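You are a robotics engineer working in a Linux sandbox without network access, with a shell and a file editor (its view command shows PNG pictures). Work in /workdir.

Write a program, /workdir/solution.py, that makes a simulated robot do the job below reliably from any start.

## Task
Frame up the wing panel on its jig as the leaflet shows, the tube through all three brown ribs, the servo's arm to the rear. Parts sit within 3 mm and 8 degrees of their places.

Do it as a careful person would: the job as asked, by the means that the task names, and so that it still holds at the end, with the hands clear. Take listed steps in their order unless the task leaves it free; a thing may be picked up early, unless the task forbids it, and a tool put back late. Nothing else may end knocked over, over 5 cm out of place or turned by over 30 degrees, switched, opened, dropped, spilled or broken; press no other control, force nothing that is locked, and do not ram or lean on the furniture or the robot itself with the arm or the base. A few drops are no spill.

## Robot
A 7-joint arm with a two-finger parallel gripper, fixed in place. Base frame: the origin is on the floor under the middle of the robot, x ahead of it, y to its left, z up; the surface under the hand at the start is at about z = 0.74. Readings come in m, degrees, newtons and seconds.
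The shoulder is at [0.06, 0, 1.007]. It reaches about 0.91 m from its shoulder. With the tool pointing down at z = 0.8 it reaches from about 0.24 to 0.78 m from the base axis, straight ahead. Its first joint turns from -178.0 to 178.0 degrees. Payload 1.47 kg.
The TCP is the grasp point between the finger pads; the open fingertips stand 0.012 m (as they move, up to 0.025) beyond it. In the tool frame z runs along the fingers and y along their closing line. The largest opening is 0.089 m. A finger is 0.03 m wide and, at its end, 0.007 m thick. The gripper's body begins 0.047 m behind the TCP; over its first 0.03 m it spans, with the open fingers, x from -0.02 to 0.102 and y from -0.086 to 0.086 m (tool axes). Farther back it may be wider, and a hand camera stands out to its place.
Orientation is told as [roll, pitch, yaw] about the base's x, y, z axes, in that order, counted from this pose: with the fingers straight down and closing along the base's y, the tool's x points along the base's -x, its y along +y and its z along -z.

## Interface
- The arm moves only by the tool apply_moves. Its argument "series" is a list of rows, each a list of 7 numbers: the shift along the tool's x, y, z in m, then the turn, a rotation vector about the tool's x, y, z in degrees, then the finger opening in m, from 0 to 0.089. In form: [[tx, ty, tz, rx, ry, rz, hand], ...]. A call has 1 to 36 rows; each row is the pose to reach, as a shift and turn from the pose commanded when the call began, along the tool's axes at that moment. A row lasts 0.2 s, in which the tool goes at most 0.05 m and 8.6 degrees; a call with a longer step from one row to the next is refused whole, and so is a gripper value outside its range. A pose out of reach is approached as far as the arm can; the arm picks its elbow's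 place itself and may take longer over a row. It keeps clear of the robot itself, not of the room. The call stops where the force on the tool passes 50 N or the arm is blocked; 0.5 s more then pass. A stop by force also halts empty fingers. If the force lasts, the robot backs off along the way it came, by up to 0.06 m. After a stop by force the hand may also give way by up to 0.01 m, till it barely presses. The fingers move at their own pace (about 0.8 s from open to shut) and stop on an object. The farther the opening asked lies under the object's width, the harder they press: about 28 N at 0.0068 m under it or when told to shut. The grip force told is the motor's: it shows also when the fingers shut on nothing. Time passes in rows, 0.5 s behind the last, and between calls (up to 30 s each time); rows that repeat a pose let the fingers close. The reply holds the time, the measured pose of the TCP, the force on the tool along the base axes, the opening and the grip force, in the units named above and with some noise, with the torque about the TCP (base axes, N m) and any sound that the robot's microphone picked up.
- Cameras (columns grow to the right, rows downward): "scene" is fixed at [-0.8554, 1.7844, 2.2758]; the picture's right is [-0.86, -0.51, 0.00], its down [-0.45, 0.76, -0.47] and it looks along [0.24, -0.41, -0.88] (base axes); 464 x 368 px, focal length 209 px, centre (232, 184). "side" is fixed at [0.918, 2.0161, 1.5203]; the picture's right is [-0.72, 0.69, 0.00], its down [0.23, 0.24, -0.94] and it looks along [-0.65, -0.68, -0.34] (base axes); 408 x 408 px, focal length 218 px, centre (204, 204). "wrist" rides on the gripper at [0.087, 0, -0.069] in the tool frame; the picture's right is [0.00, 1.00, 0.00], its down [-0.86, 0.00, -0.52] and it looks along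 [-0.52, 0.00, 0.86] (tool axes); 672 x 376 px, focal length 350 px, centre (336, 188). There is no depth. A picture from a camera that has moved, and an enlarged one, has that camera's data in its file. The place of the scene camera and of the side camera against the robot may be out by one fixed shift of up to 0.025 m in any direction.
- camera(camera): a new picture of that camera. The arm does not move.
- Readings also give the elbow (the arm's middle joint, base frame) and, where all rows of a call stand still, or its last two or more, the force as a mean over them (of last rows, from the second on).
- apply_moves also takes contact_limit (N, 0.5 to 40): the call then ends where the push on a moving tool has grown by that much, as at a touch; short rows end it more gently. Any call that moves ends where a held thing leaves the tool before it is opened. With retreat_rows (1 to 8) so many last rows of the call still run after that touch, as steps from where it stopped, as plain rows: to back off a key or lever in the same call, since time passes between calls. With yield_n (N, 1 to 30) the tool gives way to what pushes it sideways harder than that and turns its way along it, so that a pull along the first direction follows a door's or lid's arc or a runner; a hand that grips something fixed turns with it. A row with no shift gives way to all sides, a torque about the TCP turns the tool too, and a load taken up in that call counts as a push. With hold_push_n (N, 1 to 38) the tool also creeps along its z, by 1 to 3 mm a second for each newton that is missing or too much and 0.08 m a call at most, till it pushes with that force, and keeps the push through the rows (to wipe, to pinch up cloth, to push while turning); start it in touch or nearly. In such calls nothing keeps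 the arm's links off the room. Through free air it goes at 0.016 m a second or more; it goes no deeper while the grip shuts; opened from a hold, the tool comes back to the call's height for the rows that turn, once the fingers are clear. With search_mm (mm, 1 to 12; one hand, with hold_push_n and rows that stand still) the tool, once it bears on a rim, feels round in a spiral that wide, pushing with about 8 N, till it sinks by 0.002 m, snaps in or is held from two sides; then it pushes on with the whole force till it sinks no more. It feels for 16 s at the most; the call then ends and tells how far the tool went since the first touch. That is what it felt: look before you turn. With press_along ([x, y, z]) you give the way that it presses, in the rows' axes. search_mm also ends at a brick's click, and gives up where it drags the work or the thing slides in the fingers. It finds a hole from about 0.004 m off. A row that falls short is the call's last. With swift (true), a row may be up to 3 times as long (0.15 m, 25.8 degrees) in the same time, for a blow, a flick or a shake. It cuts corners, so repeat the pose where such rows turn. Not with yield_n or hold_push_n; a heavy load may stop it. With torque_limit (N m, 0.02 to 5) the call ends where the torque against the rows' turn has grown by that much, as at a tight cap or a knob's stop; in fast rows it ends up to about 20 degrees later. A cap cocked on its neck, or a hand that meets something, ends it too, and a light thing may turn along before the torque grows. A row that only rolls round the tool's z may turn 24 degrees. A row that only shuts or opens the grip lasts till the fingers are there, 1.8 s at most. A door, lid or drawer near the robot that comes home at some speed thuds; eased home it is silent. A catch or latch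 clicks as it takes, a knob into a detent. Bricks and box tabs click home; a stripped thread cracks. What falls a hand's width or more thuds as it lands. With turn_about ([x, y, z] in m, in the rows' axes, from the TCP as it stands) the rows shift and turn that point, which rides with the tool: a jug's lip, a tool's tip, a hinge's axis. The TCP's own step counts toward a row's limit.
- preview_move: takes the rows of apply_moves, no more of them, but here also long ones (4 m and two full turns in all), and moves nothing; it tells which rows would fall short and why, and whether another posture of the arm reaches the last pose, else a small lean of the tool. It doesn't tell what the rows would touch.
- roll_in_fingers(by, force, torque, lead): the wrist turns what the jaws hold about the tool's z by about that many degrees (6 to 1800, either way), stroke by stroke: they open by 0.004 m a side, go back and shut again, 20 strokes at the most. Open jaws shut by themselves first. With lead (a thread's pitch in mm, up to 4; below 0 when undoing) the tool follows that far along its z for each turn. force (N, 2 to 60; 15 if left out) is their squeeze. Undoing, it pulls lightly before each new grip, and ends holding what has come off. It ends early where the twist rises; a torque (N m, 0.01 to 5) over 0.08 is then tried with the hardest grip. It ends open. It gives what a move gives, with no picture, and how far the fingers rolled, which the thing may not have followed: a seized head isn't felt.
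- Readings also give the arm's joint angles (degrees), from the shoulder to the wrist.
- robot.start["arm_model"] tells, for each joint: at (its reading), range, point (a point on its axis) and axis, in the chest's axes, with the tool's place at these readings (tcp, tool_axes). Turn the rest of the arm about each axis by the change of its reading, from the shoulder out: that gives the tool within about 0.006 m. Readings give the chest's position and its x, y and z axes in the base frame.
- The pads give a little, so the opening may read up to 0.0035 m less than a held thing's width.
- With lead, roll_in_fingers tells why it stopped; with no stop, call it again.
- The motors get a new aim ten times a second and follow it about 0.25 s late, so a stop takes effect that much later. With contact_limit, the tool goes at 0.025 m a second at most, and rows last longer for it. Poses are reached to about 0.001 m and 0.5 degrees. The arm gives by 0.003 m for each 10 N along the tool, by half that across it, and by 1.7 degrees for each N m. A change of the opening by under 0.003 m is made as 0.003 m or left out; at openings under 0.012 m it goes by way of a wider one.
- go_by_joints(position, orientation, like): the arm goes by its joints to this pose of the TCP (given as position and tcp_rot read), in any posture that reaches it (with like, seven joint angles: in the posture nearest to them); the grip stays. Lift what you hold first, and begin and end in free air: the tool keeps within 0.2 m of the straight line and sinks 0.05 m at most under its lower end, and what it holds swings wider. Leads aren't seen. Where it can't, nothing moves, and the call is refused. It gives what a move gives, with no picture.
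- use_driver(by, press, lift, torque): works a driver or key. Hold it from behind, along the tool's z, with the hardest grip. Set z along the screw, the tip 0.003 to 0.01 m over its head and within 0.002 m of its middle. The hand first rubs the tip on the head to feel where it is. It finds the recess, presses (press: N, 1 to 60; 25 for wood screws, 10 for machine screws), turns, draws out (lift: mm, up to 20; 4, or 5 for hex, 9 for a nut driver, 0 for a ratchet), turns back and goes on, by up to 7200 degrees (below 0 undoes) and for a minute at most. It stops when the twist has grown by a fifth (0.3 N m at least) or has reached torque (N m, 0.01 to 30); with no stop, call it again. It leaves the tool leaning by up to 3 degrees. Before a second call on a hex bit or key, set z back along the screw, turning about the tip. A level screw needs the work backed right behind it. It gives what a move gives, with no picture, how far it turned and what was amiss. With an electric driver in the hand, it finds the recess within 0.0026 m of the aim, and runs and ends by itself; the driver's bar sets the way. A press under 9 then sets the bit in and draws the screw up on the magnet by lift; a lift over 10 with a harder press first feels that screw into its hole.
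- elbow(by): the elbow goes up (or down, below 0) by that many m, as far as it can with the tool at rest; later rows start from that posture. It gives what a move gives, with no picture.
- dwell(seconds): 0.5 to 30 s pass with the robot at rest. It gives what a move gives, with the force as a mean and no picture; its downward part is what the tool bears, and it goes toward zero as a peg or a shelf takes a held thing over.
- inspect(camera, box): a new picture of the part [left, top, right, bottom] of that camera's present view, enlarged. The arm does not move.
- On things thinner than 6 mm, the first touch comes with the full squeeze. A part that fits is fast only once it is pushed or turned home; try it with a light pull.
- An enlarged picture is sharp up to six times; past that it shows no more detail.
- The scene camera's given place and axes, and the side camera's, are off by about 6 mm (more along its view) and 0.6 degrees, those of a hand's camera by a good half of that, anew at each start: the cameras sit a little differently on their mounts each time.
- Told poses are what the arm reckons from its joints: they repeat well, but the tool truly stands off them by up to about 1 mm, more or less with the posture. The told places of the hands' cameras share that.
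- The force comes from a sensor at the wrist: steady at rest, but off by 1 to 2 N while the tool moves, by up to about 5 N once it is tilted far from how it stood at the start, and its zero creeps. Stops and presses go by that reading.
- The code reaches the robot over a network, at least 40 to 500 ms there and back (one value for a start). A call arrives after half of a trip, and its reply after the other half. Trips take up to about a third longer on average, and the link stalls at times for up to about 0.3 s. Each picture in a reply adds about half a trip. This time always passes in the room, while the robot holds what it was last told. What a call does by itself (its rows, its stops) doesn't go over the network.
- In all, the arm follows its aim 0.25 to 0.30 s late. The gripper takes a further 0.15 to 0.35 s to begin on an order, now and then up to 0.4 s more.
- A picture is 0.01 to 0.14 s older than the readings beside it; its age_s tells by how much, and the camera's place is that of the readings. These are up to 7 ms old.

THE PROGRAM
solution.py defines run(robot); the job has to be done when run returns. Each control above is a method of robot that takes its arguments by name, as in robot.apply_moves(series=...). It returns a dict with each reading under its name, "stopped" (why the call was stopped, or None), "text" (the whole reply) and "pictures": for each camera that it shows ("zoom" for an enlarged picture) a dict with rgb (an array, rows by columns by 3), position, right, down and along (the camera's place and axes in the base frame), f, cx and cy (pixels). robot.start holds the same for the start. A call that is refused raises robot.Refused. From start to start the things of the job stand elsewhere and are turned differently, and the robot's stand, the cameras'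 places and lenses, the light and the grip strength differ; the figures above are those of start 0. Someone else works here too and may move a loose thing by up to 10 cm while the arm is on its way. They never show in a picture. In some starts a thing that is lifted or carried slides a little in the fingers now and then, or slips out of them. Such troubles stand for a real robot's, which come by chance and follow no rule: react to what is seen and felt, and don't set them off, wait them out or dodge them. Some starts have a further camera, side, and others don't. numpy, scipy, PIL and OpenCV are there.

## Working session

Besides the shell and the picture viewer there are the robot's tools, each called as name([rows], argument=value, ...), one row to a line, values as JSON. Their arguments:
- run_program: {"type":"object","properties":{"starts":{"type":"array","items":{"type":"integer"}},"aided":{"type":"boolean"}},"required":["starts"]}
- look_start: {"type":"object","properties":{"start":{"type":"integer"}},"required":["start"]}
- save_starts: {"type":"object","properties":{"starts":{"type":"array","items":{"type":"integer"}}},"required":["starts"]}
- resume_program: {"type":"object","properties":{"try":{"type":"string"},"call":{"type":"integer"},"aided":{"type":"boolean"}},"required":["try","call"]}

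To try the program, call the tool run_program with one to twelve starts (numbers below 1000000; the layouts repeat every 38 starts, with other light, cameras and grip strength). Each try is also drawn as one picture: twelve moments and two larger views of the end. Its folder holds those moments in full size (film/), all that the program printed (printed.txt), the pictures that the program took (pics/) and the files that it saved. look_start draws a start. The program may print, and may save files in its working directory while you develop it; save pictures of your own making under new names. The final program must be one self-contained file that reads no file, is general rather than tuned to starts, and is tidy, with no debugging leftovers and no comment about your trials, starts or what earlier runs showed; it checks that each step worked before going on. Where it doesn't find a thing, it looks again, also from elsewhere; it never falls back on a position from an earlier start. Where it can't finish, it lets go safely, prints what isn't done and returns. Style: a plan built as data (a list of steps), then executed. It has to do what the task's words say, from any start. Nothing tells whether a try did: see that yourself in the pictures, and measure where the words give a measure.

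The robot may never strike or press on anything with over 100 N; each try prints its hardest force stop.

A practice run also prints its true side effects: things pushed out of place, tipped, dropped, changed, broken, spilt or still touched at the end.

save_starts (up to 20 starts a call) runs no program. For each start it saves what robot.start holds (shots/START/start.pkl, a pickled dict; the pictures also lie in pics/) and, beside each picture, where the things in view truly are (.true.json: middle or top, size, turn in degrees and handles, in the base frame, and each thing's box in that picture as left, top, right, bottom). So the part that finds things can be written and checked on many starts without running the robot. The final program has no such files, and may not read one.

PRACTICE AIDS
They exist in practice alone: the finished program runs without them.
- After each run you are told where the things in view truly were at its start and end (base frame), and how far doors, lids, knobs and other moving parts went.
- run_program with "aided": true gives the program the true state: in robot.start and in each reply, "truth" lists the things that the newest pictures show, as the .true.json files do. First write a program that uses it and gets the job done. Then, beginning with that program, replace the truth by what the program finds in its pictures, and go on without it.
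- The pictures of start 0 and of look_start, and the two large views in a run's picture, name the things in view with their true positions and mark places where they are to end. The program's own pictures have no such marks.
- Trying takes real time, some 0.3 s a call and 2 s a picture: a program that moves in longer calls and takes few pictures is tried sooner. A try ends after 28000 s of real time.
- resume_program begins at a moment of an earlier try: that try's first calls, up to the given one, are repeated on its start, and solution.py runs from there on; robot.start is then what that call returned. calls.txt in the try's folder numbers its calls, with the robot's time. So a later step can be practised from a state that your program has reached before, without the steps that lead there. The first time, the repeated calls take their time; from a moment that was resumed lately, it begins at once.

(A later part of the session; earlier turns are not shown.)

```bash
cd /workdir/dev; sed -n 1,420p src/50_job.py
```

```text
# ---------------------------------------------------------------- the job

TABLE = 740         # about the height of the table in the base frame
FRONT = (-170, -10)  # the middle of the free strip of the mat, where the loose parts lie
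TRIES = 6
FALLEN = 42         # a part that is rolled by more than this counts as fallen over


@dataclass(eq=False)
class Part:
    name: str
    shape: Shape
    home: np.ndarray     # where the kit's racks hold it, in the jig's frame; None if it has no rack of its own
    place: np.ndarray    # where it belongs, in the jig's frame or in that of its base
    holds: list          # where on it the fingertips may meet, with y as their closing line; the best first
    width: float         # what the pads have between them
    way: list = ()       # the poses, relative to its place, by which it comes down to its guides
    feelers: list = ((0, 0),)  # the offsets at which it is offered to them
    strokes: list = ()   # how far it is rubbed to and fro where it sticks on their rim
    press: float = 7     # the most force that it gets, in N
    seated: float = 2.5  # borne no higher than this over its place, it is inside its guides
    base: "Part" = None

    def __eq__(self, other):
        """A part stays the same one, however it is to be held and wherever it is to go."""
        return isinstance(other, Part) and self.name == other.name

    def __hash__(self):
        return hash(self.name)

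    @property
    def long(self):
        return self.shape.size[0] > 200

    @property
    def loose(self):
        return self.shape in (MOUNT, SERVO)


class Builder:
    def __init__(self, robot, parts):
        self.arm = Arm(robot)
        self.eye = Eye(self.arm)
        self.jig = None
        self.lying = {part: part.home for part in parts}  # where each part was last known, in the jig's frame
        self.held = None                                  # the pose of the held part in the tool's frame
        self.fumbles = Counter()                          # how often each hold on a part has failed

    # ---- getting to know the bench

    def find_jig(self):
        """Looks from the start, then from above each blue patch, then round the table."""
        view = self.eye.view(self.arm.robot.start["pictures"]["wrist"])
        lookouts = [apply(at(yaw=yaw), (520, 0, 0))[:2] for yaw in (0, -40, 40, -80, 80)]
        _, middle = spot_jig(view, TABLE - 2 * MAT)
        for _ in range(10):
            if middle is None and not lookouts:
                break
            x, y = lookouts.pop(0) if middle is None else middle
            self.arm.swing(self.eye.stance((x, y, TABLE), 400, np.degrees(np.arctan2(y, x)), -20))
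            view = self.eye.look()
            pose, seen = spot_jig(view, TABLE - 2 * MAT)
            if pose is not None:
                self.jig = pose
                return
            middle = seen if seen is not None and norm(seen - (x, y)) > 30 else None
        raise Trouble("the jig is not to be seen")

    def calibrate(self):
        """Finds the camera's seat and colour cast and the jig's pose from views of the jig all round."""
        sights, seats = [], []
        for y, distance, yaw, pitch in ((0, 270, 0, -25), (110, 190, 0, -10), (-110, 190, 0, -10), (0, 200, 0, -30),
                                        (0, 200, 0, 5), (0, 210, 90, -25), (0, 210, 90, 10), (0, 210, -90, 10),
                                        (0, 210, -90, -25)):
            self.arm.swing(self.eye.stance(apply(self.jig, (0, y, 0)), distance, heading(self.jig) + yaw, pitch))
            view = self.eye.look()
            seats.append(gap(self.eye.seat, inv(self.arm.pose) @ view.told))
            found = fit_jig([view], self.jig, rough=12)
            if found.share > 0.7:
                sights.append((view, inv(view.pose) @ found.pose))
                self.jig = found.pose
        if len(sights) < 6:
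            raise Trouble("the jig's plan cannot be made out")

        def misses(step):
            jig = self.jig @ twist(step[6:])
            return np.concatenate([gap(jig, view.told @ twist(step) @ seen) * (1, 1, 1, 5, 5, 5)
                                   for view, seen in sights])

        step = np.zeros(12)
        for width in (20, 1):
            step = solve(misses, (5, 5, 5, 1, 1, 1) * 2, step, width)
        self.jig = self.jig @ twist(step[6:])
        self.eye.mounting = twist(step)
        self.eye.seat = self.eye.seat @ twist(np.mean(seats, 0))
        view, seen = sights[0]
        spots = view.pixels([(x, y - 20, 0) for x in (-50, 10, 45, 70) for y in STATIONS[:-1]], view.pose @ seen)
        columns, rows = spots[view.inside(spots)].astype(int).T
        blue = np.median(view.rgb[rows, columns], 0) / JIG_BLUE
        self.eye.balance = blue.mean() / blue

    def sort_ribs(self):
        """Tells the brown ribs in the racks from the pale ones."""
        racks = [at(*rack, MAT) for rack in RIB_RACKS]
        points, _ = RIB.skin(200, np.random.default_rng(0))
        tints = [[] for _ in racks]
        for spots in ([(-100, 300), (30, 300)], [(-100, 230), (30, 230)], [(-100, 360), (30, 360)]):
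            for view in self.overlook(spots):
                for tint, rack in zip(tints, racks):
                    seen = apply(self.jig @ rack, points)
                    columns, rows = np.int32(view.pixels(seen[view.clear(seen, [])]).round()).T
                    r, g, _ = view.rgb[rows, columns].T
                    tint += list((g / (r + 1))[view.shows("wood")[rows, columns]])
            paleness = np.array([np.median(tint) if len(tint) > 30 else np.nan for tint in tints])
            ranked = np.sort(paleness)
            if np.isfinite(ranked[-1]) and ranked[3] - ranked[2] > 0.08:
                for tone, slots in (("brown", paleness <= ranked[2]), ("pale", paleness > ranked[2])):
                    ribs = [part for part in self.lying if part.name.startswith(tone)]
                    self.lying.update(zip(ribs, np.array(racks)[slots]))
                return
        raise Trouble("the racks do not show three brown ribs and six pale ones")

    # ---- getting about

    def others(self, part):
        """The (solid, pose) of all that is known to be on the bench besides this part."""
        return [(fixture, self.jig) for fixture in FIXTURES] + [
            (coat, self.jig @ pose) for other, pose in self.lying.items() if other != part and pose is not None
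            for coat in other.shape.coats]

    def headroom(self, part=None):
        """A height over the jig that is well clear of all but this part."""
        tops = [apply(pose, coat.corners)[:, 2].max() for other, pose in self.lying.items()
                if other != part and pose is not None for coat in other.shape.coats]
        return max(20, *tops) + 16

    def aloft(self, tool, height):
        """This pose of the tool, raised or lowered till the fingertips are that high over the jig."""
        tips = apply(inv(self.jig) @ tool, (0, 0, finger_length(self.arm.opening)))
        return at(z=height - tips[2]) @ tool

    def cruise(self, tool, height=None, **options):
        """Goes up, over and down to this pose of the tool, with the fingertips at least that high on the way."""
        height = height or max(48, self.headroom())
        if self.aloft(self.arm.pose, height)[2, 3] > self.arm.pose[2, 3] + 3:
            self.arm.go(self.aloft(self.arm.pose, height), pace=12, rest=0)
        if self.aloft(tool, height)[2, 3] > tool[2, 3] + 3:
            self.arm.travel(self.aloft(tool, height), **options)
            self.arm.go(tool, pace=12)
        else:
            self.arm.travel(tool, **options)

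    def carry(self, part, pose):
        """Lifts the held part and carries it gently to over this pose."""
        height = self.headroom(part) + part.holds[0][2, 3]
        self.arm.rise(12, pace=4, rest=0)
        self.cruise(self.aloft(pose @ inv(self.held), height), height, pace=12, turn=4)

    # ---- finding parts

    def overlook(self, spots):
        """Wide pictures from over these spots."""
        views = []
        for spot in spots:
            stance = self.eye.stance(apply(self.jig, (*np.clip(spot, (-220, -380), (130, 380)), MAT)), 240, heading(self.jig), -12, above=10)
            self.cruise(self.arm.within_reach(stance), 90)
            views.append(self.eye.look())
        return views

    def survey(self, part, pose):
        """Close pictures of a part from either side."""
        spot = pose @ at(*part.shape.middle)
        yaw = heading(spot) if not part.loose else heading(self.jig)
        yaw += 180 * (abs(self.arm.wrist_turn(at(*spot[:3, 3], yaw) @ DOWN)) > 120)
        reach = {True: [(-220, -40), (-220, 40), (0, 40), (0, -40)], False: [(-10, -40), (-10, 40)]}[part.long]
        if part.shape is TUBE:
            reach = [(-60, -40), (-60, 40), (10, 40)]
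        views = []
        for x, y in reach:
            tool = self.aloft(at(*spot[:3, 3], yaw) @ at(x, y) @ DOWN, max(48, self.headroom()))
            self.cruise(self.arm.within_reach(tool))
            views.append(self.eye.look())
        return views

    def measure(self, part, guesses):
        """Fits a part in close pictures, from the best of these guesses. Gives its pose, or None."""
        shape, others = part.shape, self.others(part)
        self.lying[part] = inv(self.jig) @ guesses[0]
        views = self.survey(part, guesses[0])
        found = max((fit_shape(views, shape, guess, slack(shape, 2.5, 0.01 if shape in BARS else 4), (4, 2, 1, 0.7),
                               others, at(*shape.middle)) for guess in guesses), key=lambda found: found.worth)
        if found.share < 0.55 or found.count < 30:
            return None
        self.lying[part] = inv(fit_jig(views, self.jig, [*others, (shape, found.pose)]).pose) @ found.pose
        return found.pose

    def search(self, part):
        """Looks for a part round where it was last known, then farther afield, then all over the mat."""
        shape, others, last = part.shape, self.others(part), self.lying[part]
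        near = np.array(FRONT if last is None else last[:2, 3])
        for spots in (near + [(-35, -80), (35, -80), (35, 80), (-35, 80)],
                      near + [(-90, 170), (-90, 0), (-90, -170), (90, -170), (90, 0), (90, 170)],
                      [(-140, -300), (50, -300), (50, -100), (-140, -100), (-140, 100), (50, 100), (50, 300), (-140, 300)]):
            views = self.overlook(spots)
            poses = [pose for pose in hunt(views, shape, self.jig, others)
                     if part.loose or pose[:3, 0] @ (self.jig @ last)[:3, 0] > 0]
            fits = [fit_shape(views, shape, pose, slack(shape, 4, 12), (4, 2, 1, 0.7), others, at(*shape.middle))
                    for pose in poses]
            best = max(fits, key=lambda found: found.worth, default=None)
            if best and best.share > 0.4:
                level = shape is TUBE or shape in BARS and abs(roll_of(best.pose)) < 20
                guess = unrolled(best.pose, shape.middle) if level else best.pose
                pose = self.measure(part, [guess, guess @ shape.turned(yaw=180)] if part.loose else [guess])
                if pose is not None:
                    return pose
        raise Trouble("it is not to be seen")

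    def find_ends(self, part, pose):
        """Looks along the whole of a long part, which may have been taken for a stretch of itself."""
        spots = apply(inv(self.jig) @ pose, [(x, 0, 0) for x in (-170, -60, 60, 170)])[:, :2]
        spots += apply(at(yaw=heading(inv(self.jig) @ pose)), (0, 30, 0))[:2]
        shift = lengthwise(self.overlook(spots), part.shape, pose, self.jig, self.others(part))
        guesses = [pose @ at(shift)]
        if abs(roll_of(pose)) > FALLEN:
            guesses.append(guesses[0] @ part.shape.turned(roll=180))
        again = self.measure(part, guesses)
        return guesses[0] if again is None else again

    def locate(self, part):
        pose = None if self.lying[part] is None else self.measure(part, [self.jig @ self.lying[part]])
        return self.search(part) if pose is None else pose

    def place_of(self, part):
        if part.base is None:
            return part.place
        base = self.lying[part.base]
        return at(*base[:2, 3], 0, heading(base)) @ part.place

    def error(self, part):
        """How far a part's middle lies from its place, or its turn, with 8 degrees counting as 3 mm."""
        middle = at(*part.shape.middle)
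        off = gap(self.place_of(part) @ middle, self.lying[part] @ middle)
        return max(norm(off[:3]), norm(off[3:]) * 3 / 8)

    # ---- taking parts

    def clashes(self, part, tool, opening):
        """How many points of the open fingers would be inside something else."""
        points = np.array(list(product(np.linspace(-15, 15, 13), np.r_[-7.5:0.1:2.5] - opening / 2,
                                       finger_length(part.width) - np.r_[0:30:5])))
        points = np.vstack([points, points * (1, -1, 1)])
        return sum(other.contains(apply(inv(place) @ tool, points)).sum() for other, place in self.others(part))

    def hand(self, part, pose, hold, lean):
        """The tool's pose for this hold on a part, and the part's pose in the tool's frame."""
        spot = pose @ hold
        if abs(roll_of(spot)) < 6:
            spot = unrolled(spot)
        if part.loose and abs(spot[2, 0]) < 0.07:
            spot = at(*spot[:3, 3], heading(spot), 0, roll_of(spot))
        hand = at(z=15 * abs(np.sin(np.radians(lean))), pitch=-lean) @ DOWN @ at(z=-finger_length(part.width))
        return spot @ hand, inv(hold @ hand)

    def grasp(self, part, pose, then):
        """The rank of the hold, the lean and the opening that suit a part at this pose, which is to go to then."""
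        options = []
        for (rank, hold), room in product(enumerate(part.holds), (11, 5)):
            leans = (lean for lean in range(30) if self.arm.reaches(at(z=60) @ self.hand(part, pose, hold, lean)[0]))
            lean = next(leans, 0)
            tool, held = self.hand(part, pose, hold, lean)
            turn = max(abs(self.arm.wrist_turn(tool)), abs(self.arm.wrist_turn(then @ inv(held))))
            cost = 5 * self.clashes(part, tool, part.width + room) + rank - room / 2 + max(turn - 120, 0) / 5
            options.append((cost + 20 * self.fumbles[part, rank], rank, lean, part.width + room))
        return min(options)[1:]

    def take(self, part, pose):
        """Shuts the fingers on a part, after a last look from just over it."""
        arm, shape = self.arm, part.shape
        rank, lean, arm.opening = self.grasp(part, pose, self.jig @ self.place_of(part))
        hold = part.holds[rank]
        self.fumbles[part, rank] += 1
        self.cruise(self.hand(part, pose, hold, lean)[0] @ at(z=-25))
        arm.tare()
        last = fit_shape([self.eye.look()], shape, pose, (0.05 if part.long else 1, 1, 0.05, 0.05, 0.05, 1),
                         (2, 1, 0.7), self.others(part), inv(pose) @ unrolled(pose))
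        if last.share < 0.4 and (last.count or abs(hold[0, 3]) < 50):
            raise Trouble("it is not where it was")
        tool, held = self.hand(part, last.pose, hold, lean)
        if arm.move(tool @ at(z=-6), pace=5, contact_limit=6):
            arm.move(tool, pace=2, contact_limit=6)
        x, _, z, _, pitch, _ = gap(arm.pose, tool)
        if z > 2.5:
            raise Trouble("the fingers met something on the way down")
        arm.grip(SHUT)
        arm.wait()
        if abs(arm.width - part.width) > 1.5:
            raise Trouble("the fingers did not get hold of it")
        self.held = at(x, 0, z, pitch=pitch) @ held
        self.fumbles[part, rank] -= 1

    # ---- putting parts in

    def sight(self, part):
        """Carries the held part to beside its place and sees both from there. Gives the place in the base frame."""
        aside = at(y=45 if part.shape is MOUNT else 15)
        self.carry(part, self.jig @ self.place_of(part) @ aside)
        self.arm.wait()
        self.arm.tare()
        view, others = self.eye.look(), self.others(part)
        spread = (0.5 if part.loose else 0.01, 0.7, 0.01, 0.01, 0.01, 0.5)
        found = fit_shape([view], part.shape, view.tool @ self.held, spread, (2, 1, 0.7), others, part.holds[0])
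        self.held = inv(view.tool) @ found.pose
        return fit_jig([view], self.jig, [*others, (part.shape, found.pose)]).pose @ self.place_of(part)

    def sink(self, part, pose):
        """Lowers the held part to pose, giving way sideways, till something bears it. Tells how high it stays."""
        arm, goal = self.arm, (pose @ inv(self.held))[:3, 3]
        for _ in range(40):
            left, push = goal - arm.pose[:3, 3], arm.push()
            if push[2] > min(part.press, 5 + 2 * (left[2] < -2)) or left[2] > 5:
                break
            aside = 0.15 * push[:2] if norm(push) > 1 else 0.6 * left[:2]
            arm.nudge((*aside, -2 if push[2] < 0.3 * part.press else -1.2))
        arm.relax()
        return -left[2]

    def stroke(self, part, pose):
        """Slides the held part to pose on what bears it. Tells whether it "drops", is "blocked" or "arrives"."""
        arm, goal = self.arm, (pose @ inv(self.held))[:3, 3]
        for _ in range(24):
            left, push = goal - arm.pose[:3, 3], arm.push()
            way = unit(left[:2])
            if left[2] > 1.2:
                return "drops"
            if norm(left[:2]) < 0.6:
                return "arrives"
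            if push[:2] @ way < -part.press:
                break
            arm.nudge((*(1.2 * way), np.clip(0.4 * (push[2] - 0.7 * part.press), -2, 1)))
        return "blocked"

    def rub(self, part, pose):
        """Rubs the held part to and fro about pose. Tells whether it "drops", is "caught" from two sides or "free"."""
        for x, y in part.strokes:
            there = self.stroke(part, pose @ at(x, y))
            back = there if there == "drops" else self.stroke(part, pose @ at(-x, -y))
            if back == "drops":
                return "drops"
            if there == back == "blocked":
                self.arm.relax()
                return "caught"
        return "free"

    def settle(self, part, aim):
        """Works the held part down to aim. Tells whether it is inside its guides, where it can be left."""
        def here(height):
            return at(*((self.arm.pose @ self.held)[:2, 3] - aim[:2, 3]), height) @ aim

        height, outcome = self.sink(part, aim), "drops"
        for _ in range(3):
            if height > part.seated and outcome == "drops":
                outcome = self.rub(part, here(height))
                height = self.sink(part, here(0)) if outcome == "drops" else height
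        return height <= part.seated or outcome != "free"

    def lower(self, part):
        """Sets the held part down into its guides. If it stands in them already, it is not lifted out."""
        arm, way = self.arm, part.way
        off = gap(self.place_of(part), self.lying[part])
        if norm(off[:2]) < 4 and off[2] < way[-1][2, 3] and norm(off[3:]) < 10:
            place, way = arm.pose @ self.held @ inv(self.lying[part]) @ self.place_of(part), [at(z=off[2] + 2)]
        else:
            place = self.sight(part)
            arm.go(at(z=(arm.pose @ self.held)[2, 3] - place[2, 3]) @ place @ inv(self.held), pace=8, rest=0)
        for tries, offset in enumerate(part.feelers):
            aim = place @ at(*offset)
            if tries:
                arm.rise(2)
            for stop in way:
                if not arm.move(aim @ stop @ inv(self.held), pace=4, turn=4, rest=2, contact_limit=5):
                    break
            if self.settle(part, aim):
                self.held = inv(arm.pose) @ aim
                return
        raise Trouble("it does not go into its place")

    def thread(self, part):
        """Pushes the held tube through the root ribs, feeling about for a hole where its tip meets a rib."""
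        arm, outside = self.arm, at(-104)
        depth, *aside = apply(inv(part.place) @ self.lying[part], (75, 0, 0)) - (75, 0, 0)
        if norm(aside) < 4 and depth > -100:
            place = arm.pose @ self.held @ inv(self.lying[part]) @ part.place
        else:
            place = self.sight(part)
            start = place @ outside @ inv(self.held)
            arm.go(at(z=arm.pose[2, 3] - start[2, 3]) @ start, pace=12, rest=0)
            if not arm.move(place @ outside @ at(-6) @ inv(self.held), pace=5, contact_limit=5):
                raise Trouble("it met something on the way down")
            arm.go(start, pace=2)
        for offset in part.feelers:
            line = place @ at(0, *offset)
            depth = (inv(line) @ arm.pose @ self.held)[0, 3]
            for back in (2, 1):
                arm.go(line @ at(depth - back) @ inv(self.held), pace=2, rest=0)
            if arm.move(line @ inv(self.held), pace=2, contact_limit=5):
                return
        arm.go(place @ outside @ at(-4) @ inv(self.held), pace=4)
        raise Trouble("it does not go through the ribs")

    def set_down(self, part, pose):
        """Puts the held part down where it needs no guiding."""
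        self.carry(part, self.jig @ pose)
        self.arm.wait()
        self.arm.tare()
        self.arm.move(at(z=3) @ self.jig @ pose @ inv(self.held), pace=4, rest=2, contact_limit=4)
        self.sink(part, self.jig @ pose)

    def let_go(self, part, room=7):
```

```bash
cd /workdir/dev; sed -n 420,600p src/50_job.py; cat dbg.py trace.py t6.py t7.py st.py four.py
```

```text
    def let_go(self, part, room=7):
        """Opens the fingers and lifts them away. The part counts as lying where they left it."""
        arm = self.arm
        if self.held is not None:
            self.lying[part] = inv(self.jig) @ arm.pose @ self.held
            self.held = None
        if arm.opening == SHUT:
            arm.grip(max(arm.width + room, 12))
        arm.go(arm.pose @ at(z=-25), pace=6, rest=0)

    def recover(self, part):
        """Frees the hand after a mishap: what it still holds goes back to where it came from."""
        if self.held is not None and self.arm.width > 1.2:
            try:
                self.set_down(part, self.lying[part] if part.home is None else part.home)
            except Trouble as trouble:
                print(f"{part.name}: {trouble}")
        self.let_go(part)

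    def turn_up(self, part, pose):
        """Lays the servo, which has fallen on its side, on the free mat, and turns it upright there by its lugs."""
        side, spot = np.sign(roll_of(pose)), at(*FRONT, MAT)
        upright = at(yaw=90 + 90 * side)
        flat = upright @ at(z=5.8, roll=90 * side)
        for holds, place in (([at(0, y, z, yaw) for z in (1.5, 5) for y in (9, 11) for yaw in (90, -90)], flat),
                             ([at(0, 3, 15.2, -90, -62)], upright)):
            task = replace(part, holds=[inv(flat) @ hold for hold in holds], width=31.8, place=spot @ place, base=None)
            self.take(task, pose)
            self.set_down(task, task.place)
            self.let_go(task, 18)
            pose = self.locate(part)
            if norm(gap(self.jig @ task.place, pose)[3:]) > 30:
                raise Trouble("it did not stay as it was put down")
        return pose

    def tip_up(self, part, pose):
        """Lays a rib or spar that has fallen flat on an empty rack, and tips it off that between the open fingers."""
        arm, side, width = self.arm, np.sign(roll_of(pose)), part.shape.size[2]
        racks, xs, balance = (SPAR_RACKS, (-20, 20, -60, 60), 0.48 * width) if part.long else (RIB_RACKS, [-14], 9.6)
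        holds = [at(x, -side * depth, width / 2, roll=-90 * side) for depth in (3.5, 1.4) for x in xs]
        task = replace(part, holds=holds, width=width)
        middle, cage = balance - width / 2, width + 3.5
        taken = [spot[:2, 3] for other, spot in self.lying.items() if other != part and spot is not None]

        def hindrance(rack):
            tool = self.jig @ at(*rack, MAT) @ at(xs[0], side * (middle + 5), 1) @ DOWN @ at(z=-finger_length(cage))
            return self.clashes(task, tool, cage + 24) + 1e4 * (norm(np.subtract(taken, rack), axis=1).min() < 10)

        rack = at(*min(racks, key=hindrance), MAT)
        task.place = rack @ at(0, side * balance, 11.5, roll=90 * side)
        self.take(task, pose)
        self.set_down(task, task.place)
        self.lying[part], self.held = task.place, None
        arm.grip(cage)
        arm.wait()
        arm.tare()
        arm.move(at(z=-12) @ arm.pose, pace=2, contact_limit=2)
        start = at(z=0.7) @ arm.pose
        for across in (middle + 10.5, 12 - cage / 2, 9.5):
            arm.move(at(*(self.jig @ rack)[:3, 1] * side * (across - middle)) @ start, pace=1.5, rest=2, contact_limit=6)
        self.lying[part] = rack @ at(0, side * 9.5)
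        arm.grip(SHUT)
        self.let_go(part)
        return self.locate(part)

    def install(self, part, put):
        """Puts a part in its place and looks at it there, again and again till it sits."""
        for tries in range(TRIES + 1):
            try:
                pose = self.locate(part)
                if self.error(part) < (2.2 if tries < TRIES else 3):
                    return
                if tries == TRIES:
                    break
                if part.long and tries:
                    pose = self.find_ends(part, pose)
                if abs(roll_of(pose)) > FALLEN and part.shape is SERVO:
                    pose = self.turn_up(part, pose)
                if abs(roll_of(pose)) > FALLEN and part.shape in PLATES:
                    pose = self.tip_up(part, pose)
                if abs(roll_of(pose)) > FALLEN:
                    raise Trouble("it has fallen over")
                self.take(part, pose)
                put(self, part)
                self.let_go(part)
            except Trouble as trouble:
                print(f"{part.name}: {trouble}")
                self.recover(part)
        raise Trouble("it does not sit in its place")

    def withdraw(self):
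        self.cruise(self.aloft(self.jig @ at(-120) @ DOWN, 160), 90)
        self.arm.grip(OPEN)


def make_plan():
    """The steps in the leaflet's order: a name, a method of the Builder, and its arguments."""
    def strip(name, shape, home, place, tips, width, entry, seated=2.5):
        holds = [at(x, 0, tip) for tip in tips for x in (-20, 20, -60, 60, -100, 100)]
        strokes = [(0, 2), (0, 4)] if shape is TOP_SPAR else [(2, 0), (0, 2), (4, 0), (0, 3.5), (8, 0)]
        return Part(name, shape, home, place, holds, width, [at(z=entry + 3), at(z=entry + 1)],
                    strokes=strokes, seated=seated), Builder.lower

    def rib(tone, station):
        holds = [at(x, 0, tip) for tip in (8, 11.5, 15, 18) for x in (3, -8, 14)]
        holds += [at(x, 0, tip) for x, tip in ((-55, 8), (55, 3), (-64, 8), (64, 3), (-70, 6), (70, 3))]
        return Part(f"{tone} rib at {station} mm", RIB, None, at(-4, station), holds, 3, [at(z=19), at(z=17)],
                    strokes=[(1.5, 0), (0, 1.5), (3, 0), (0, 2.5)], press=3.5), Builder.lower

    tube = Part("tube", TUBE, at(-150, 110, -4, -90), at(-14, 140, 7.5, -90), [at(-62), at(-62, 0, 2)], 8,
                feelers=[(0, 0), *circle(0, 0, 0.8, 6), *circle(0, 0, 1.6, 10)])
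    mount = Part("servo mount", MOUNT, None, at(-1, -60), [at(24.4, 0, tip, yaw) for tip in (14, 16.5) for yaw in (90, -90)], 5.6,
                 [at(0, -0.75, 36, roll=-30), at(0, -0.75, 17, roll=-30), at(z=11, roll=-10), at(z=5)],
                 [(0, 0), (0, 1.2), (0, -1.2), (1.2, 0), (-1.2, 0)], seated=6)
    servo = Part("servo", SERVO, None, at(-0.5, 0, 3), [at(0, 0, tip, yaw) for tip in (13, 16.5, 20) for yaw in (0, 180)], 12,
                 [at(z=13), at(z=11)], [(0, 0), *circle(0, 0, 0.8, 4), (0, 0), *circle(0, 0, 1.4, 8)], seated=6, base=mount)
    parts = [
        strip("tall spar", TALL_SPAR, at(*SPAR_RACKS[0], MAT), at(-36, 0, 0, -90), (3, 7), 3, 11),
        strip("low spar", LOW_SPAR, at(*SPAR_RACKS[1], MAT), at(34, 0, 0, -90), (3, 6), 3, 11),
        *[rib("pale", station) for station in STATIONS[:2:-1]],
        *[rib("brown", station) for station in STATIONS[2::-1]],
        (tube, Builder.thread),
        (mount, Builder.lower),
        (servo, Builder.lower),
        strip("trailing edge", TRAILING_EDGE, at(-20, -374, -2), at(71.3, 0, 0, -90), (-2.2, 0.2), 26, 11, 3.3),
        strip("leading edge", LEADING_EDGE, at(-20, -328, -2), at(-71.9, 0, 0, -90), (1, 3), 11, 16),
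        strip("top spar", TOP_SPAR, at(-20, -294, -2), at(-36, 0, 19, -90), (-1, 1.5), 8, 7),
    ]
    return [("find the jig", Builder.find_jig, ()),
            ("measure the jig", Builder.calibrate, ()),
            ("sort the ribs", Builder.sort_ribs, ()),
            *[(f"put in the {part.name}", Builder.install, (part, put)) for part, put in parts],
            ("clear the hand", Builder.withdraw, ())]


def run(robot):
    plan = make_plan()
    builder = Builder(robot, [arguments[0] for _, _, arguments in plan if arguments])
    for done, (name, action, arguments) in enumerate(plan):
        try:
            action(builder, *arguments)
        except (Trouble, robot.Refused) as trouble:
            print(f"Could not {name}: {trouble}.")
            print("Not done:", "; ".join(step[0] for step in plan[done:]))
            return
    print("The wing panel is framed up.")


import pickle,time
np.set_printoptions(precision=2,suppress=True,linewidth=190)
def sh(T): return gap(np.eye(4),T)
def overlay(name,view,found=None,shapes=()):
    im=np.clip(view.rgb,0,255).astype(np.uint8)[...,::-1].copy();k=2
    im=cv2.resize(im,None,fx=k,fy=k,interpolation=cv2.INTER_CUBIC)
    def dot(p,c):
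        for x,y in p:
            if abs(x)<5000 and abs(y)<5000: cv2.circle(im,(int(round((x+.5)*k-.5)),int(round((y+.5)*k-.5))),1,c,-1)
    for shape,pose in shapes:
        pts=shape.outline(apply(inv(pose),view.pose[:3,3]))[0]
        dot(view.pixels(pts,pose),(255,0,255))
    if found:
        for m in found.matches:
            if m.view is view:
                ok=abs(m.misses(found.pose))<.45
                dot(m.spots[ok],(0,255,0));dot(m.spots[~ok],(0,0,255))
    cv2.imwrite(name+'.jpg',im,[1,88])
def truth(reply,name,near):
    best=None
    for t in (reply.get('truth') or []) if not isinstance(reply.get('truth'),dict) else reply['truth'].get('things',[]):
        if name in t['name']:
            d=norm(np.array(t['centre'])*1000-near)
            if best is None or d<best[0]: best=(d,t)


import sys,traceback
LAST={}
def jp(T):
    T=inv(LAST['b'].jig)@T;return np.r_[T[:3,3],Rotation.from_matrix(T[:3,:3]).as_euler('xyz',degrees=True)]
def instrument(robot,save=False):
    def wrapc(f):
        def g(**k):
            r=f(**k);LAST['r']=r;LAST['n']=LAST.get('n',0)+1;return r
        return g
    robot.camera=wrapc(robot.camera)
    G=globals()
    fs=G['fit_shape'];fj=G['fit_jig']
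    def caller():
        f=sys._getframe(2)
        while f.f_code.co_name.startswith('<'): f=f.f_back
        return f.f_code.co_name
    def fit_shape(views,shape,guess,*a,**k):
        f=fs(views,shape,guess,*a,**k);who=caller()
        if who=='search':
            if f.share>.4: print(f'   fit[{who}] {f.share:.2f} {f.count}',jp(f.pose))
        else:
            print(f'   fit[{who}] n{LAST["n"]} {f.share:.2f} {f.count}',gap(guess,f.pose),tr(shape,f.pose))
            if save or f.share<.62:
                for i,v in enumerate(views): overlay(f"v{LAST['n']:03d}_{who}_{i}",v,f,[(shape,f.pose)])
        return f
    def fit_jig(views,guess,*a,**k):
        f=fj(views,guess,*a,**k);who=caller()
        if who=='sight': print(f'   jig[{who}] {f.share:.2f} {f.count}',gap(guess,f.pose))
        return f
    G['fit_shape']=fit_shape;G['fit_jig']=fit_jig
    rows=Arm.rows
    def rows2(self,steps,**o):
        ok=False
        try:
            ok=rows(self,steps,**o)
            return ok
        finally:
            if (not ok or sys._getframe(1).f_code.co_name=='nudge' or o) and LAST['b'].jig is not None:
                B=LAST['b'];T=self.pose@at(z=finger_length(self.width)) if B.held is None else self.pose@B.held
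                print('   ','tips' if B.held is None else 'part','c' if o else ' ',jp(T)[:3],'F',self.load-self.zero,'w %.1f'%self.width,(self.reply['stopped'] or '')[:60])
    Arm.rows=rows2
    def spy(name,after):
        f=getattr(Builder,name)
        def g(self,*a,**k):
            r=f(self,*a,**k);after(self,r,*a);return r
        setattr(Builder,name,g)
    init=Builder.__init__
    def init2(self,*a):
        LAST['b']=self;init(self,*a)
    Builder.__init__=init2
    spy('calibrate',lambda b,r:print('JIG',sh(b.jig),sh(b.eye.mounting),b.eye.balance))
    spy('sort_ribs',lambda b,r:print('BROWN',[b.lying[p][:2,3] for p in b.lying if 'brown' in p.name]))
    spy('locate',lambda b,r,p:print('   AT %s t %.0f err %.1f'%(p.name,b.arm.reply['time'],b.error(p)),jp(b.jig@b.lying[p]),gap(b.place_of(p),b.lying[p]) if b.error(p)<8 else ''))
    spy('grasp',lambda b,r,*a:print('   GRASP',a[0].holds[r[0]][:3,3],'yaw %.0f'%heading(a[0].holds[r[0]]),r[1:]))
    spy('sink',lambda b,r,*a:print('   SINK %.1f'%r))
    spy('rub',lambda b,r,*a:print('   RUB',r))
    spy('install',lambda b,r,p,_:print('DONE',p.name,'t %.0f'%b.arm.reply['time'],'real %.0f'%(time.time()-LAST['t0'])))
    LAST['t0']=time.time()
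def tr(shape,pose):
    nm={id(RIB):'rib',id(TALL_SPAR):'tall',id(LOW_SPAR):'low',id(TOP_SPAR):'top spar',id(LEADING_EDGE):'leading',id(TRAILING_EDGE):'trailing',id(TUBE):'tube',id(MOUNT):'mount',id(SERVO):'wing servo'}[id(shape)]
    c=np.vstack([x.corners for x in shape.coats]);mid=apply(pose,(c.min(0)+c.max(0))/2)
    t=truth(LAST['r'],nm,mid)
    return '' if not t else f"T-m {(np.array(t['centre'])*1000-mid).round(1)} yaw {t['yaw']} tilt {t['tilt']}"
class Tee:
    def __init__(s): s.f=open('log.txt','w',buffering=1);s.line=''
    def write(s,t):
        s.f.write(t);s.line+=t
        if s.line.endswith('\n'):
            if not s.line.startswith((' ','DONE','JIG','BROWN')): sys.__stdout__.write(s.line)
            s.line=''
    def flush(s): pass
run0=run
def run(robot):
    sys.stdout=Tee();instrument(robot)
    try: (globals().get('test') or run0)(robot)
    except Exception: print(traceback.format_exc())
    sys.stdout=sys.__stdout__
def test(robot):
    plan=make_plan()
    b=Builder(robot,[a[0] for _,_,a in plan if a])
    b.find_jig();b.calibrate()
    for name,action,args in plan:
        if args and args[0].long and args[0].shape in (TALL_SPAR,LOW_SPAR):
            p=args[0]
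            for sh_ in (0,):
                pose=b.locate(p)
                spots = apply(inv(b.jig) @ pose, [(x, 30, 0) for x in (-170, -60, 60, 170)])[:, :2]
                vs=b.overlook(spots)
                print(' ENDS',[(s,int(lengthwise(vs,p.shape,pose@at(s),b.jig,b.others(p)))) for s in (0,-3,3,-8,8,-50,50,120)])
            action(b,*args)
    for name,action,args in plan:
        if args and args[0].long and args[0].shape in BARS:
            p=args[0];pose=b.locate(p)
            spots = apply(inv(b.jig) @ pose, [(x, 30, 0) for x in (-170, -60, 60, 170)])[:, :2]
            vs=b.overlook(spots)
            print(' ENDS',[(s,int(lengthwise(vs,p.shape,pose@at(s),b.jig,b.others(p)))) for s in (0,-3,3,-8,8,-50,50,120)])
    b.withdraw()
def test(robot):
    plan=make_plan()
    b=Builder(robot,[a[0] for _,_,a in plan if a])
    b.find_jig();b.calibrate()
    for name,action,args in plan:
        if args and args[0].shape in (MOUNT,SERVO):
            action(b,*args)
    b.withdraw()
import sys,re,glob
def nums(s): return [float(x) for x in re.findall(r'-?\d+\.?\d*',s)]
pat=sys.argv[2] if len(sys.argv)>2 else 'spar|edge'
for f in sorted(glob.glob(f'/workdir/runs/{sys.argv[1]}*/log.txt')):
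    print('==',f.split('/')[-2]);cur=None;out='';last=None
    for l in open(f):
        m=re.match(r'   AT (.*) t (\d+) err (\S+) (.*)',l)
        if m:
            if cur!=m[1]:
                if out and re.search(pat,cur): print(' ',cur,out)
                cur=m[1];out=''
            else: out+=f' AT{m[3]}'
        elif 'fit[sight]' in l: n=nums(l.split(']',1)[1]);out+=f' | hand y{n[4]:+.1f} yaw{n[8]:+.2f}'
        elif 'jig[sight]' in l: n=nums(l);out+=f' jig({n[2]:+.1f},{n[3]:+.1f},{n[4]:+.1f}) n{n[1]:.0f}'
        elif l.startswith('    part'): prev,last=last,nums(l)
        elif 'SINK' in l: out+=f' S{nums(l)[0]:.1f}@({prev[0]:.1f},{prev[1]:.1f})'
        elif not l.startswith((' ','DONE','JIG','BROWN')): out+=' !'+l.strip()[-40:]
    if out and re.search(pat,cur): print(' ',cur,out)
import glob,os,sys
from PIL import Image
fs=sorted(glob.glob(f'/workdir/runs/{sys.argv[1]}/pics/*_wrist.png'),key=lambda f:int(os.path.basename(f).split('_')[0]))
ims=[Image.open(fs[int(n)]).convert('RGB') for n in sys.argv[2:]]
W=Image.new('RGB',(1344,376*((len(ims)+1)//2)))
for i,im in enumerate(ims): W.paste(im,((i%2)*672,(i//2)*376))
W.save('/tmp/a.png')
```

```bash
cd /workdir/dev; cat src/10_geom.py src/20_shapes.py
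```

```text
"""Frames up the wing panel on its jig.

Lengths are in mm, angles in degrees, poses are 4 x 4 matrices. The jig's frame has its origin
in the middle of the jig's top, x towards the trailing edge, y towards the root and z up.
"""
from collections import Counter
from dataclasses import dataclass, replace
from itertools import product

import cv2
import numpy as np
from numpy.linalg import inv, norm
from scipy.spatial import ConvexHull
from scipy.spatial.transform import Rotation


class Trouble(Exception):
    """Something did not work out."""


# ---------------------------------------------------------------- poses

def frame(axes, origin):
    pose = np.eye(4)
    pose[:3, :3], pose[:3, 3] = axes, origin
    return pose


def at(x=0.0, y=0.0, z=0.0, yaw=0.0, pitch=0.0, roll=0.0):
    return frame(Rotation.from_euler("xyz", [roll, pitch, yaw], degrees=True).as_matrix(), [x, y, z])


def twist(step):
    """The pose of a shift and a rotation vector."""
    return frame(Rotation.from_rotvec(step[3:6], degrees=True).as_matrix(), step[:3])


def gap(a, b):
    """The shift and rotation vector that lead from pose a to pose b, in a's axes."""
    step = inv(a) @ b
    return np.r_[step[:3, 3], Rotation.from_matrix(step[:3, :3]).as_rotvec(degrees=True)]


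def apply(pose, points):
    return np.asarray(points, float) @ pose[:3, :3].T + pose[:3, 3]


def unit(vectors):
    return vectors / np.maximum(norm(vectors, axis=-1, keepdims=True), 1e-9)


def heading(pose):
    return np.degrees(np.arctan2(pose[1, 0], pose[0, 0]))


def roll_of(pose):
    return np.degrees(np.arctan2(pose[2, 1], pose[2, 2]))


def unrolled(pose, about=(0, 0, 0)):
    """This pose, turned round its x axis through a point of its own till its y axis is level."""
    return pose @ at(*about, roll=-roll_of(pose)) @ inv(at(*about))


def wrap(angle):
    return (angle + 180) % 360 - 180


DOWN = at(roll=180)  # the fingers point down, the camera is on the +x side


# ---------------------------------------------------------------- shapes

def box(xs, ys, zs):
    return np.array([(x, y, z) for x in xs for y in ys for z in zs], float)


def plate(outline, half=1.5):
    """An x-z outline, thickened along y."""
    return np.array([(x, y, z) for x, z in outline for y in (-half, half)], float)


def bar(section, half=172):
    """A y-z section, drawn out along x."""
    return np.array([(x, y, z) for y, z in section for x in (-half, half)], float)


def circle(a, b, radius, corners=24):
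    turns = np.linspace(0, 2 * np.pi, corners, endpoint=False)
    return np.c_[a + radius * np.cos(turns), b + radius * np.sin(turns)]


def post(outline, low, high):
    """An x-y outline, drawn out along z."""
    return np.array([(x, y, z) for x, y in outline for z in (low, high)], float)


def dots(a, b, step):
    """Points spread along the segment from a to b, and its direction at each."""
    a, b = np.asarray(a, float), np.asarray(b, float)
    length = norm(b - a)
    count = max(int(length / step), 3 if length > 2.5 else 1)
    return a + np.outer((np.arange(count) + 0.5) / count, b - a), np.tile(unit(b - a), (count, 1))


class Solid:
    """A union of convex pieces that rays can be cast against."""

    def __init__(self, paint, pieces):
        faces = [np.unique(ConvexHull(piece).equations.round(5), axis=0) for piece in pieces]
        most = max(map(len, faces))
        self.faces = np.array([np.resize(planes, (most, 4)) for planes in faces])
        self.paint, self.pieces, self.hull = paint, pieces, self

    def hit(self, eye, points, swell=0.0):
        """Where the ray from eye through each point first enters: 1 at the point, inf for a miss."""
        slope = self.faces[..., :3] @ (points - eye).T
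        height = (self.faces[..., :3] @ eye + self.faces[..., 3] - swell)[..., None]
        crossing = -height / np.where(abs(slope) < 1e-9, 1e-9, slope)
        enter = np.where(slope <= -1e-9, crossing, 0).max(1)
        leave = np.where(slope > -1e-9, crossing, np.inf).min(1)
        return np.where(enter < leave, enter, np.inf).min(0)

    def contains(self, points):
        return (self.faces[..., :3] @ points.T + self.faces[..., 3:] < 0).all(1).any(0)


class Shape(Solid):
    """A part's solid with points along its edges, and trims in other paints. Its origin is under its middle."""

    def __init__(self, paint, pieces, trims=()):
        super().__init__(paint, pieces)
        self.coats, self.corners = [self, *trims], np.vstack(pieces)
        self.hull, self.size = Solid(paint, [self.corners]), np.ptp(self.corners, axis=0)
        self.middle = self.corners.min(0) + self.size / 2
        rows = []
        for piece in pieces:
            hull = ConvexHull(piece)
            for i, neighbours in enumerate(hull.neighbors):
                for k, j in enumerate(neighbours):
                    one, two = hull.equations[i, :3], hull.equations[j, :3]
                    if i < j and one @ two < 0.9999:
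                        points, along = dots(*piece[np.delete(hull.simplices[i], k)], 2.5)
                        rows.append(np.c_[points, along, np.tile(np.r_[one, two], (len(points), 1))])
        self.edges = np.vstack(rows).reshape(-1, 4, 3)

    def turned(self, **angles):
        """The pose in which it is turned about its middle."""
        return at(*self.middle, **angles) @ at(*-self.middle)

    def skin(self, count, dice):
        """Random points on the hull, with their normals."""
        hull = ConvexHull(self.corners)
        triangles = self.corners[hull.simplices]
        areas = norm(np.cross(triangles[:, 1] - triangles[:, 0], triangles[:, 2] - triangles[:, 0]), axis=1)
        picks = np.searchsorted(np.cumsum(areas) / areas.sum(), (np.arange(count) + 0.5) / count)
        return np.einsum("nk,nki->ni", dice.dirichlet((1, 1, 1), count), triangles[picks]), hull.equations[picks, :3]

    def outline(self, eye):
        """Points of the silhouette seen from eye, with their edge's and their outward direction."""
        points, along, one, two = self.edges.transpose(1, 0, 2)
        sight = eye - points
        rim = (one * sight).sum(1) * (two * sight).sum(1) < 0
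        points, along, normal = points[rim], along[rim], (one + two)[rim]
        out = unit(np.cross(along, sight[rim]))
        out *= np.sign((out * normal).sum(1))[:, None]
        free = np.isinf(self.hit(eye, points + 0.15 * out)) & np.isinf(self.hit(eye, points + 0.8 * out))
        return points[free], along[free], out[free]

    def creases(self, eye):
        """Points of the sharp edges between two faces that are both seen from eye."""
        points, along, one, two = self.edges.transpose(1, 0, 2)
        sight = unit(eye - points)
        sharp = (np.minimum((one * sight).sum(1), (two * sight).sum(1)) > 0.15) & ((one * two).sum(1) < 0.5)
        for face, other in ((one, two), (two, one)):
            sharp[sharp] = self.hit(eye, (points + 0.1 * face - 0.5 * other)[sharp]) > 1
        return points[sharp], along[sharp], (one - two)[sharp]


def rib_shape():
    return Shape("wood", [plate(outline) for outline in (
        [(-62, 0), (-62, 14), (-54, 20), (-44, 23.5), (-37, 24.4), (-36.2, 23.4), (-36.2, 0)],
        [(-36.2, 0), (-36.2, 19), (-33.75, 19), (-33.75, 0)],
        [(-33.75, 8.2), (-33.75, 19), (-30.25, 19), (-30.25, 8.2)],
        [(-30.25, 0), (-30.25, 19), (-27.8, 19), (-27.8, 0)],
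        [(-27.8, 0), (-27.8, 24), (-27, 25), (-16, 24.8), (4, 22.5), (24, 19), (36.25, 15.7), (36.25, 0)],
        [(36.25, 6.2), (36.25, 15.7), (39.75, 14.8), (39.75, 6.2)],
        [(39.75, 0), (39.75, 14.8), (62, 9), (62, 0)])])


def spar_shape(height):
    """A comb: a rail with teeth between the slots for the ribs."""
    stops = np.r_[-173.75, STATIONS, 173.75]
    teeth = [(a + 1.75, b - 1.75) for a, b in zip(stops, stops[1:])]
    return Shape("wood", [box((-172, 172), (-1.5, 1.5), (0, height / 2))] + [
        plate([(a, height / 2), (a, height - 1), (a + (a > -172), height),
               (b - (b < 172), height), (b, height - 1), (b, height / 2)]) for a, b in teeth])


STATIONS = np.arange(160, -161, -40)  # the ribs' places along the span, from the root on
MAT, TABLE_TOP = -12, -21             # the heights of the mat that the kit stands on, and of the table

RIB, TALL_SPAR, LOW_SPAR = rib_shape(), spar_shape(16), spar_shape(12)
TOP_SPAR = Shape("black", [box((-172, 172), (-4, 4), (0, 6))])
LEADING_EDGE = Shape("wood", [bar([(5.5, 0), (5.5, 14), (0, 12.2), (-4, 8.6), (-5.5, 5), (-5.3, 1.5), (-4, 0)])])
TRAILING_EDGE = Shape("wood", [bar([(-13, 0), (-13, 9), (13, 2.5), (13, 0)])])
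TUBE = Shape("black", [bar(circle(0, 4, 4), 75)])
BARS = TOP_SPAR, LEADING_EDGE, TRAILING_EDGE, TUBE  # their outlines do not tell their roll
PLATES = RIB, TALL_SPAR, LOW_SPAR                   # they stand on an edge, and can fall flat
MOUNT = Shape("yellow", [box((-31.3, 31.3), (-17.5, 17.5), (0, 3)), box((21.6, 27.2), (-5.8, 5.8), (3, 20))]
              + [box((-17.2, 16.2), (6.6 * side, 10.5 * side), (3, 12)) for side in (-1, 1)]
              + [box(xs, (-6.6, 6.6), (3, 12)) for xs in ((-17.2, -12.7), (11.7, 16.2))])
SERVO = Shape("black", [box((-11.4, 11.4), (-5.8, 5.8), (0, 23.5)), box((-15.9, 15.9), (-5.7, 5.7), (10.5, 12)),
                        post(circle(6, 0, 5.3, 12), 23.5, 27.7)],
              [Shape("white", [post([(x, y * side) for x, y in ((2.2, 1.7), (3.7, 3), (21, 2.1), (22.2, 1))
                                     for side in (-1, 1)], 28.1, 30)]),
               *[Shape("orange", [box((-9.1, 9.1), (5.9 * side, 6.1 * side), (12.3, 20.7))]) for side in (-1, 1)]])


def jig_lines():
    """The thin white lines of the plan on the jig."""
    lines = [((x, -170), (x, 170)) for x in (-76.9, 83.9)]
    lines += [((x, y - 35), (x, y - 5)) for x in (-66.15, -37.9, -34.2, 32.05, 36.05, 58.05) for y in STATIONS[:-1]]
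    lines += [((a, y + side), (b, y + side)) for y in STATIONS[3:] for side in (-1.87, 1.87)
              for a, b in ((-63, -41), (-31, 29), (39, 55))]
    lines += [((a, y), (b, y)) for y in (-171.7, 172) for a, b in ((-75, -68), (60, 82))]
    return [np.vstack(rows) for rows in zip(*[dots((*a, 0), (*b, 0), 4) for a, b in lines])]


def jig_borders():
    """The borders of the jig's blue: points, their directions, and the way out of the blue."""
    borders = [((-88, 190), (100, 190)), ((100, 190), (100, -190)), ((100, -190), (-100, -190)),
               ((-100, -190), (-100, 118)), ((-90, 122), (-90, 188)),
               ((-31, -76.2), (29.4, -76.2)), ((29.4, -76.2), (29.4, -43.8)),
               ((29.4, -43.8), (-31, -43.8)), ((-31, -43.8), (-31, -76.2))]
    borders += [((-60 * side - 4, y + 2.2 * side), (60 * side - 4, y + 2.2 * side))[::-1]
                for y in STATIONS[:3] for side in (-1, 1)]
    points, along = [np.vstack(rows) for rows in zip(*[dots((*a, 0), (*b, 0), 4) for a, b in borders])]
    return points, along, np.cross([0, 0, 1], along)


def blocks(spots, length, width, zs):
    return [box((x - length / 2, x + length / 2), (y - width / 2, y + width / 2), zs) for x, y in spots]


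RIB_RACKS = [(-109, 227), (56, 264), (-109, 264), (56, 301), (-109, 301), (56, 338), (-109, 338), (56, 375),
             (-109, 375)]
SPAR_RACKS = [(-20, -226), (-20, -260)]
JIG_LINES, JIG_BORDERS = jig_lines(), jig_borders()
JIG_FITTINGS = Solid("wood", [
    *blocks(product((-36, 34), (-171.5, 171.5)), 18, 15, (0, 10)),
    *blocks([*product((-80.5, 87.5), (-145, -60, 60, 145)), *product((-71.5, 67.5), (-175.5, 175.5))], 6, 6, (0, 9))])
FIXTURES = [  # all that the kit has besides its parts, in the jig's frame
    JIG_FITTINGS,
    Solid("blue", blocks([(0, 0)], 200, 380, (MAT, 0))),
    Solid("green", blocks([(-22, 0)], 356, 800, (TABLE_TOP, MAT))),
    Solid("yellow", blocks([(-1, -60)], 60.5, 32.5, (-0.1, 0))),
    Solid("wood", [*blocks([(-1, -60)], 60.5, 32.5, (-0.1, 0)), *blocks([(-95, 155)], 10, 70, (-0.1, 0)),
                   *blocks(product([-4], STATIONS[:3]), 124, 4.4, (-0.1, 0))]),
    Solid("wood", [*blocks([(x + block, y + side) for x, y in RIB_RACKS for block in (-49, 21) for side in (-4.5, 4.5)],
                           11, 5, (MAT, -2)),
                   *blocks([(x + block, y + side) for x, y in SPAR_RACKS for block in (-100, 100) for side in (-4.5, 4.5)],
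                           11, 5, (MAT, -2)),
                   *blocks(product((-129, 88), [-336]), 8, 112, (MAT, -2)),
                   *blocks(product((-157.5, -142.5), (70, 150)), 7, 8, (MAT, 2)),
                   *blocks(product((-105.5, 105.5), (-155, 155)), 10, 30, (MAT, -2)),
                   *blocks(product([-14], (-195.5, 195.5)), 30, 10, (MAT, -2))])]


def finger_length(opening):
    """How far the fingertips stand beyond the TCP."""
    return np.interp(opening, (0, 12, 26, 40, 60, 89), (23.7, 24.65, 24.8, 23.7, 20.65, 11.8))


def fingers(opening):
    """What the fingers hide, in the tool's frame."""
    tip, inner = finger_length(opening), opening / 2
    return Solid(None, [box(xs, (side * inner, side * (inner + thick)), (-60, tip - back)) for side in (-1, 1)
                        for xs, thick, back in (((-15, 15), 7.5, 0), ((-15, 15), 15, 12), ((-20, 20), 45, 26))])
```

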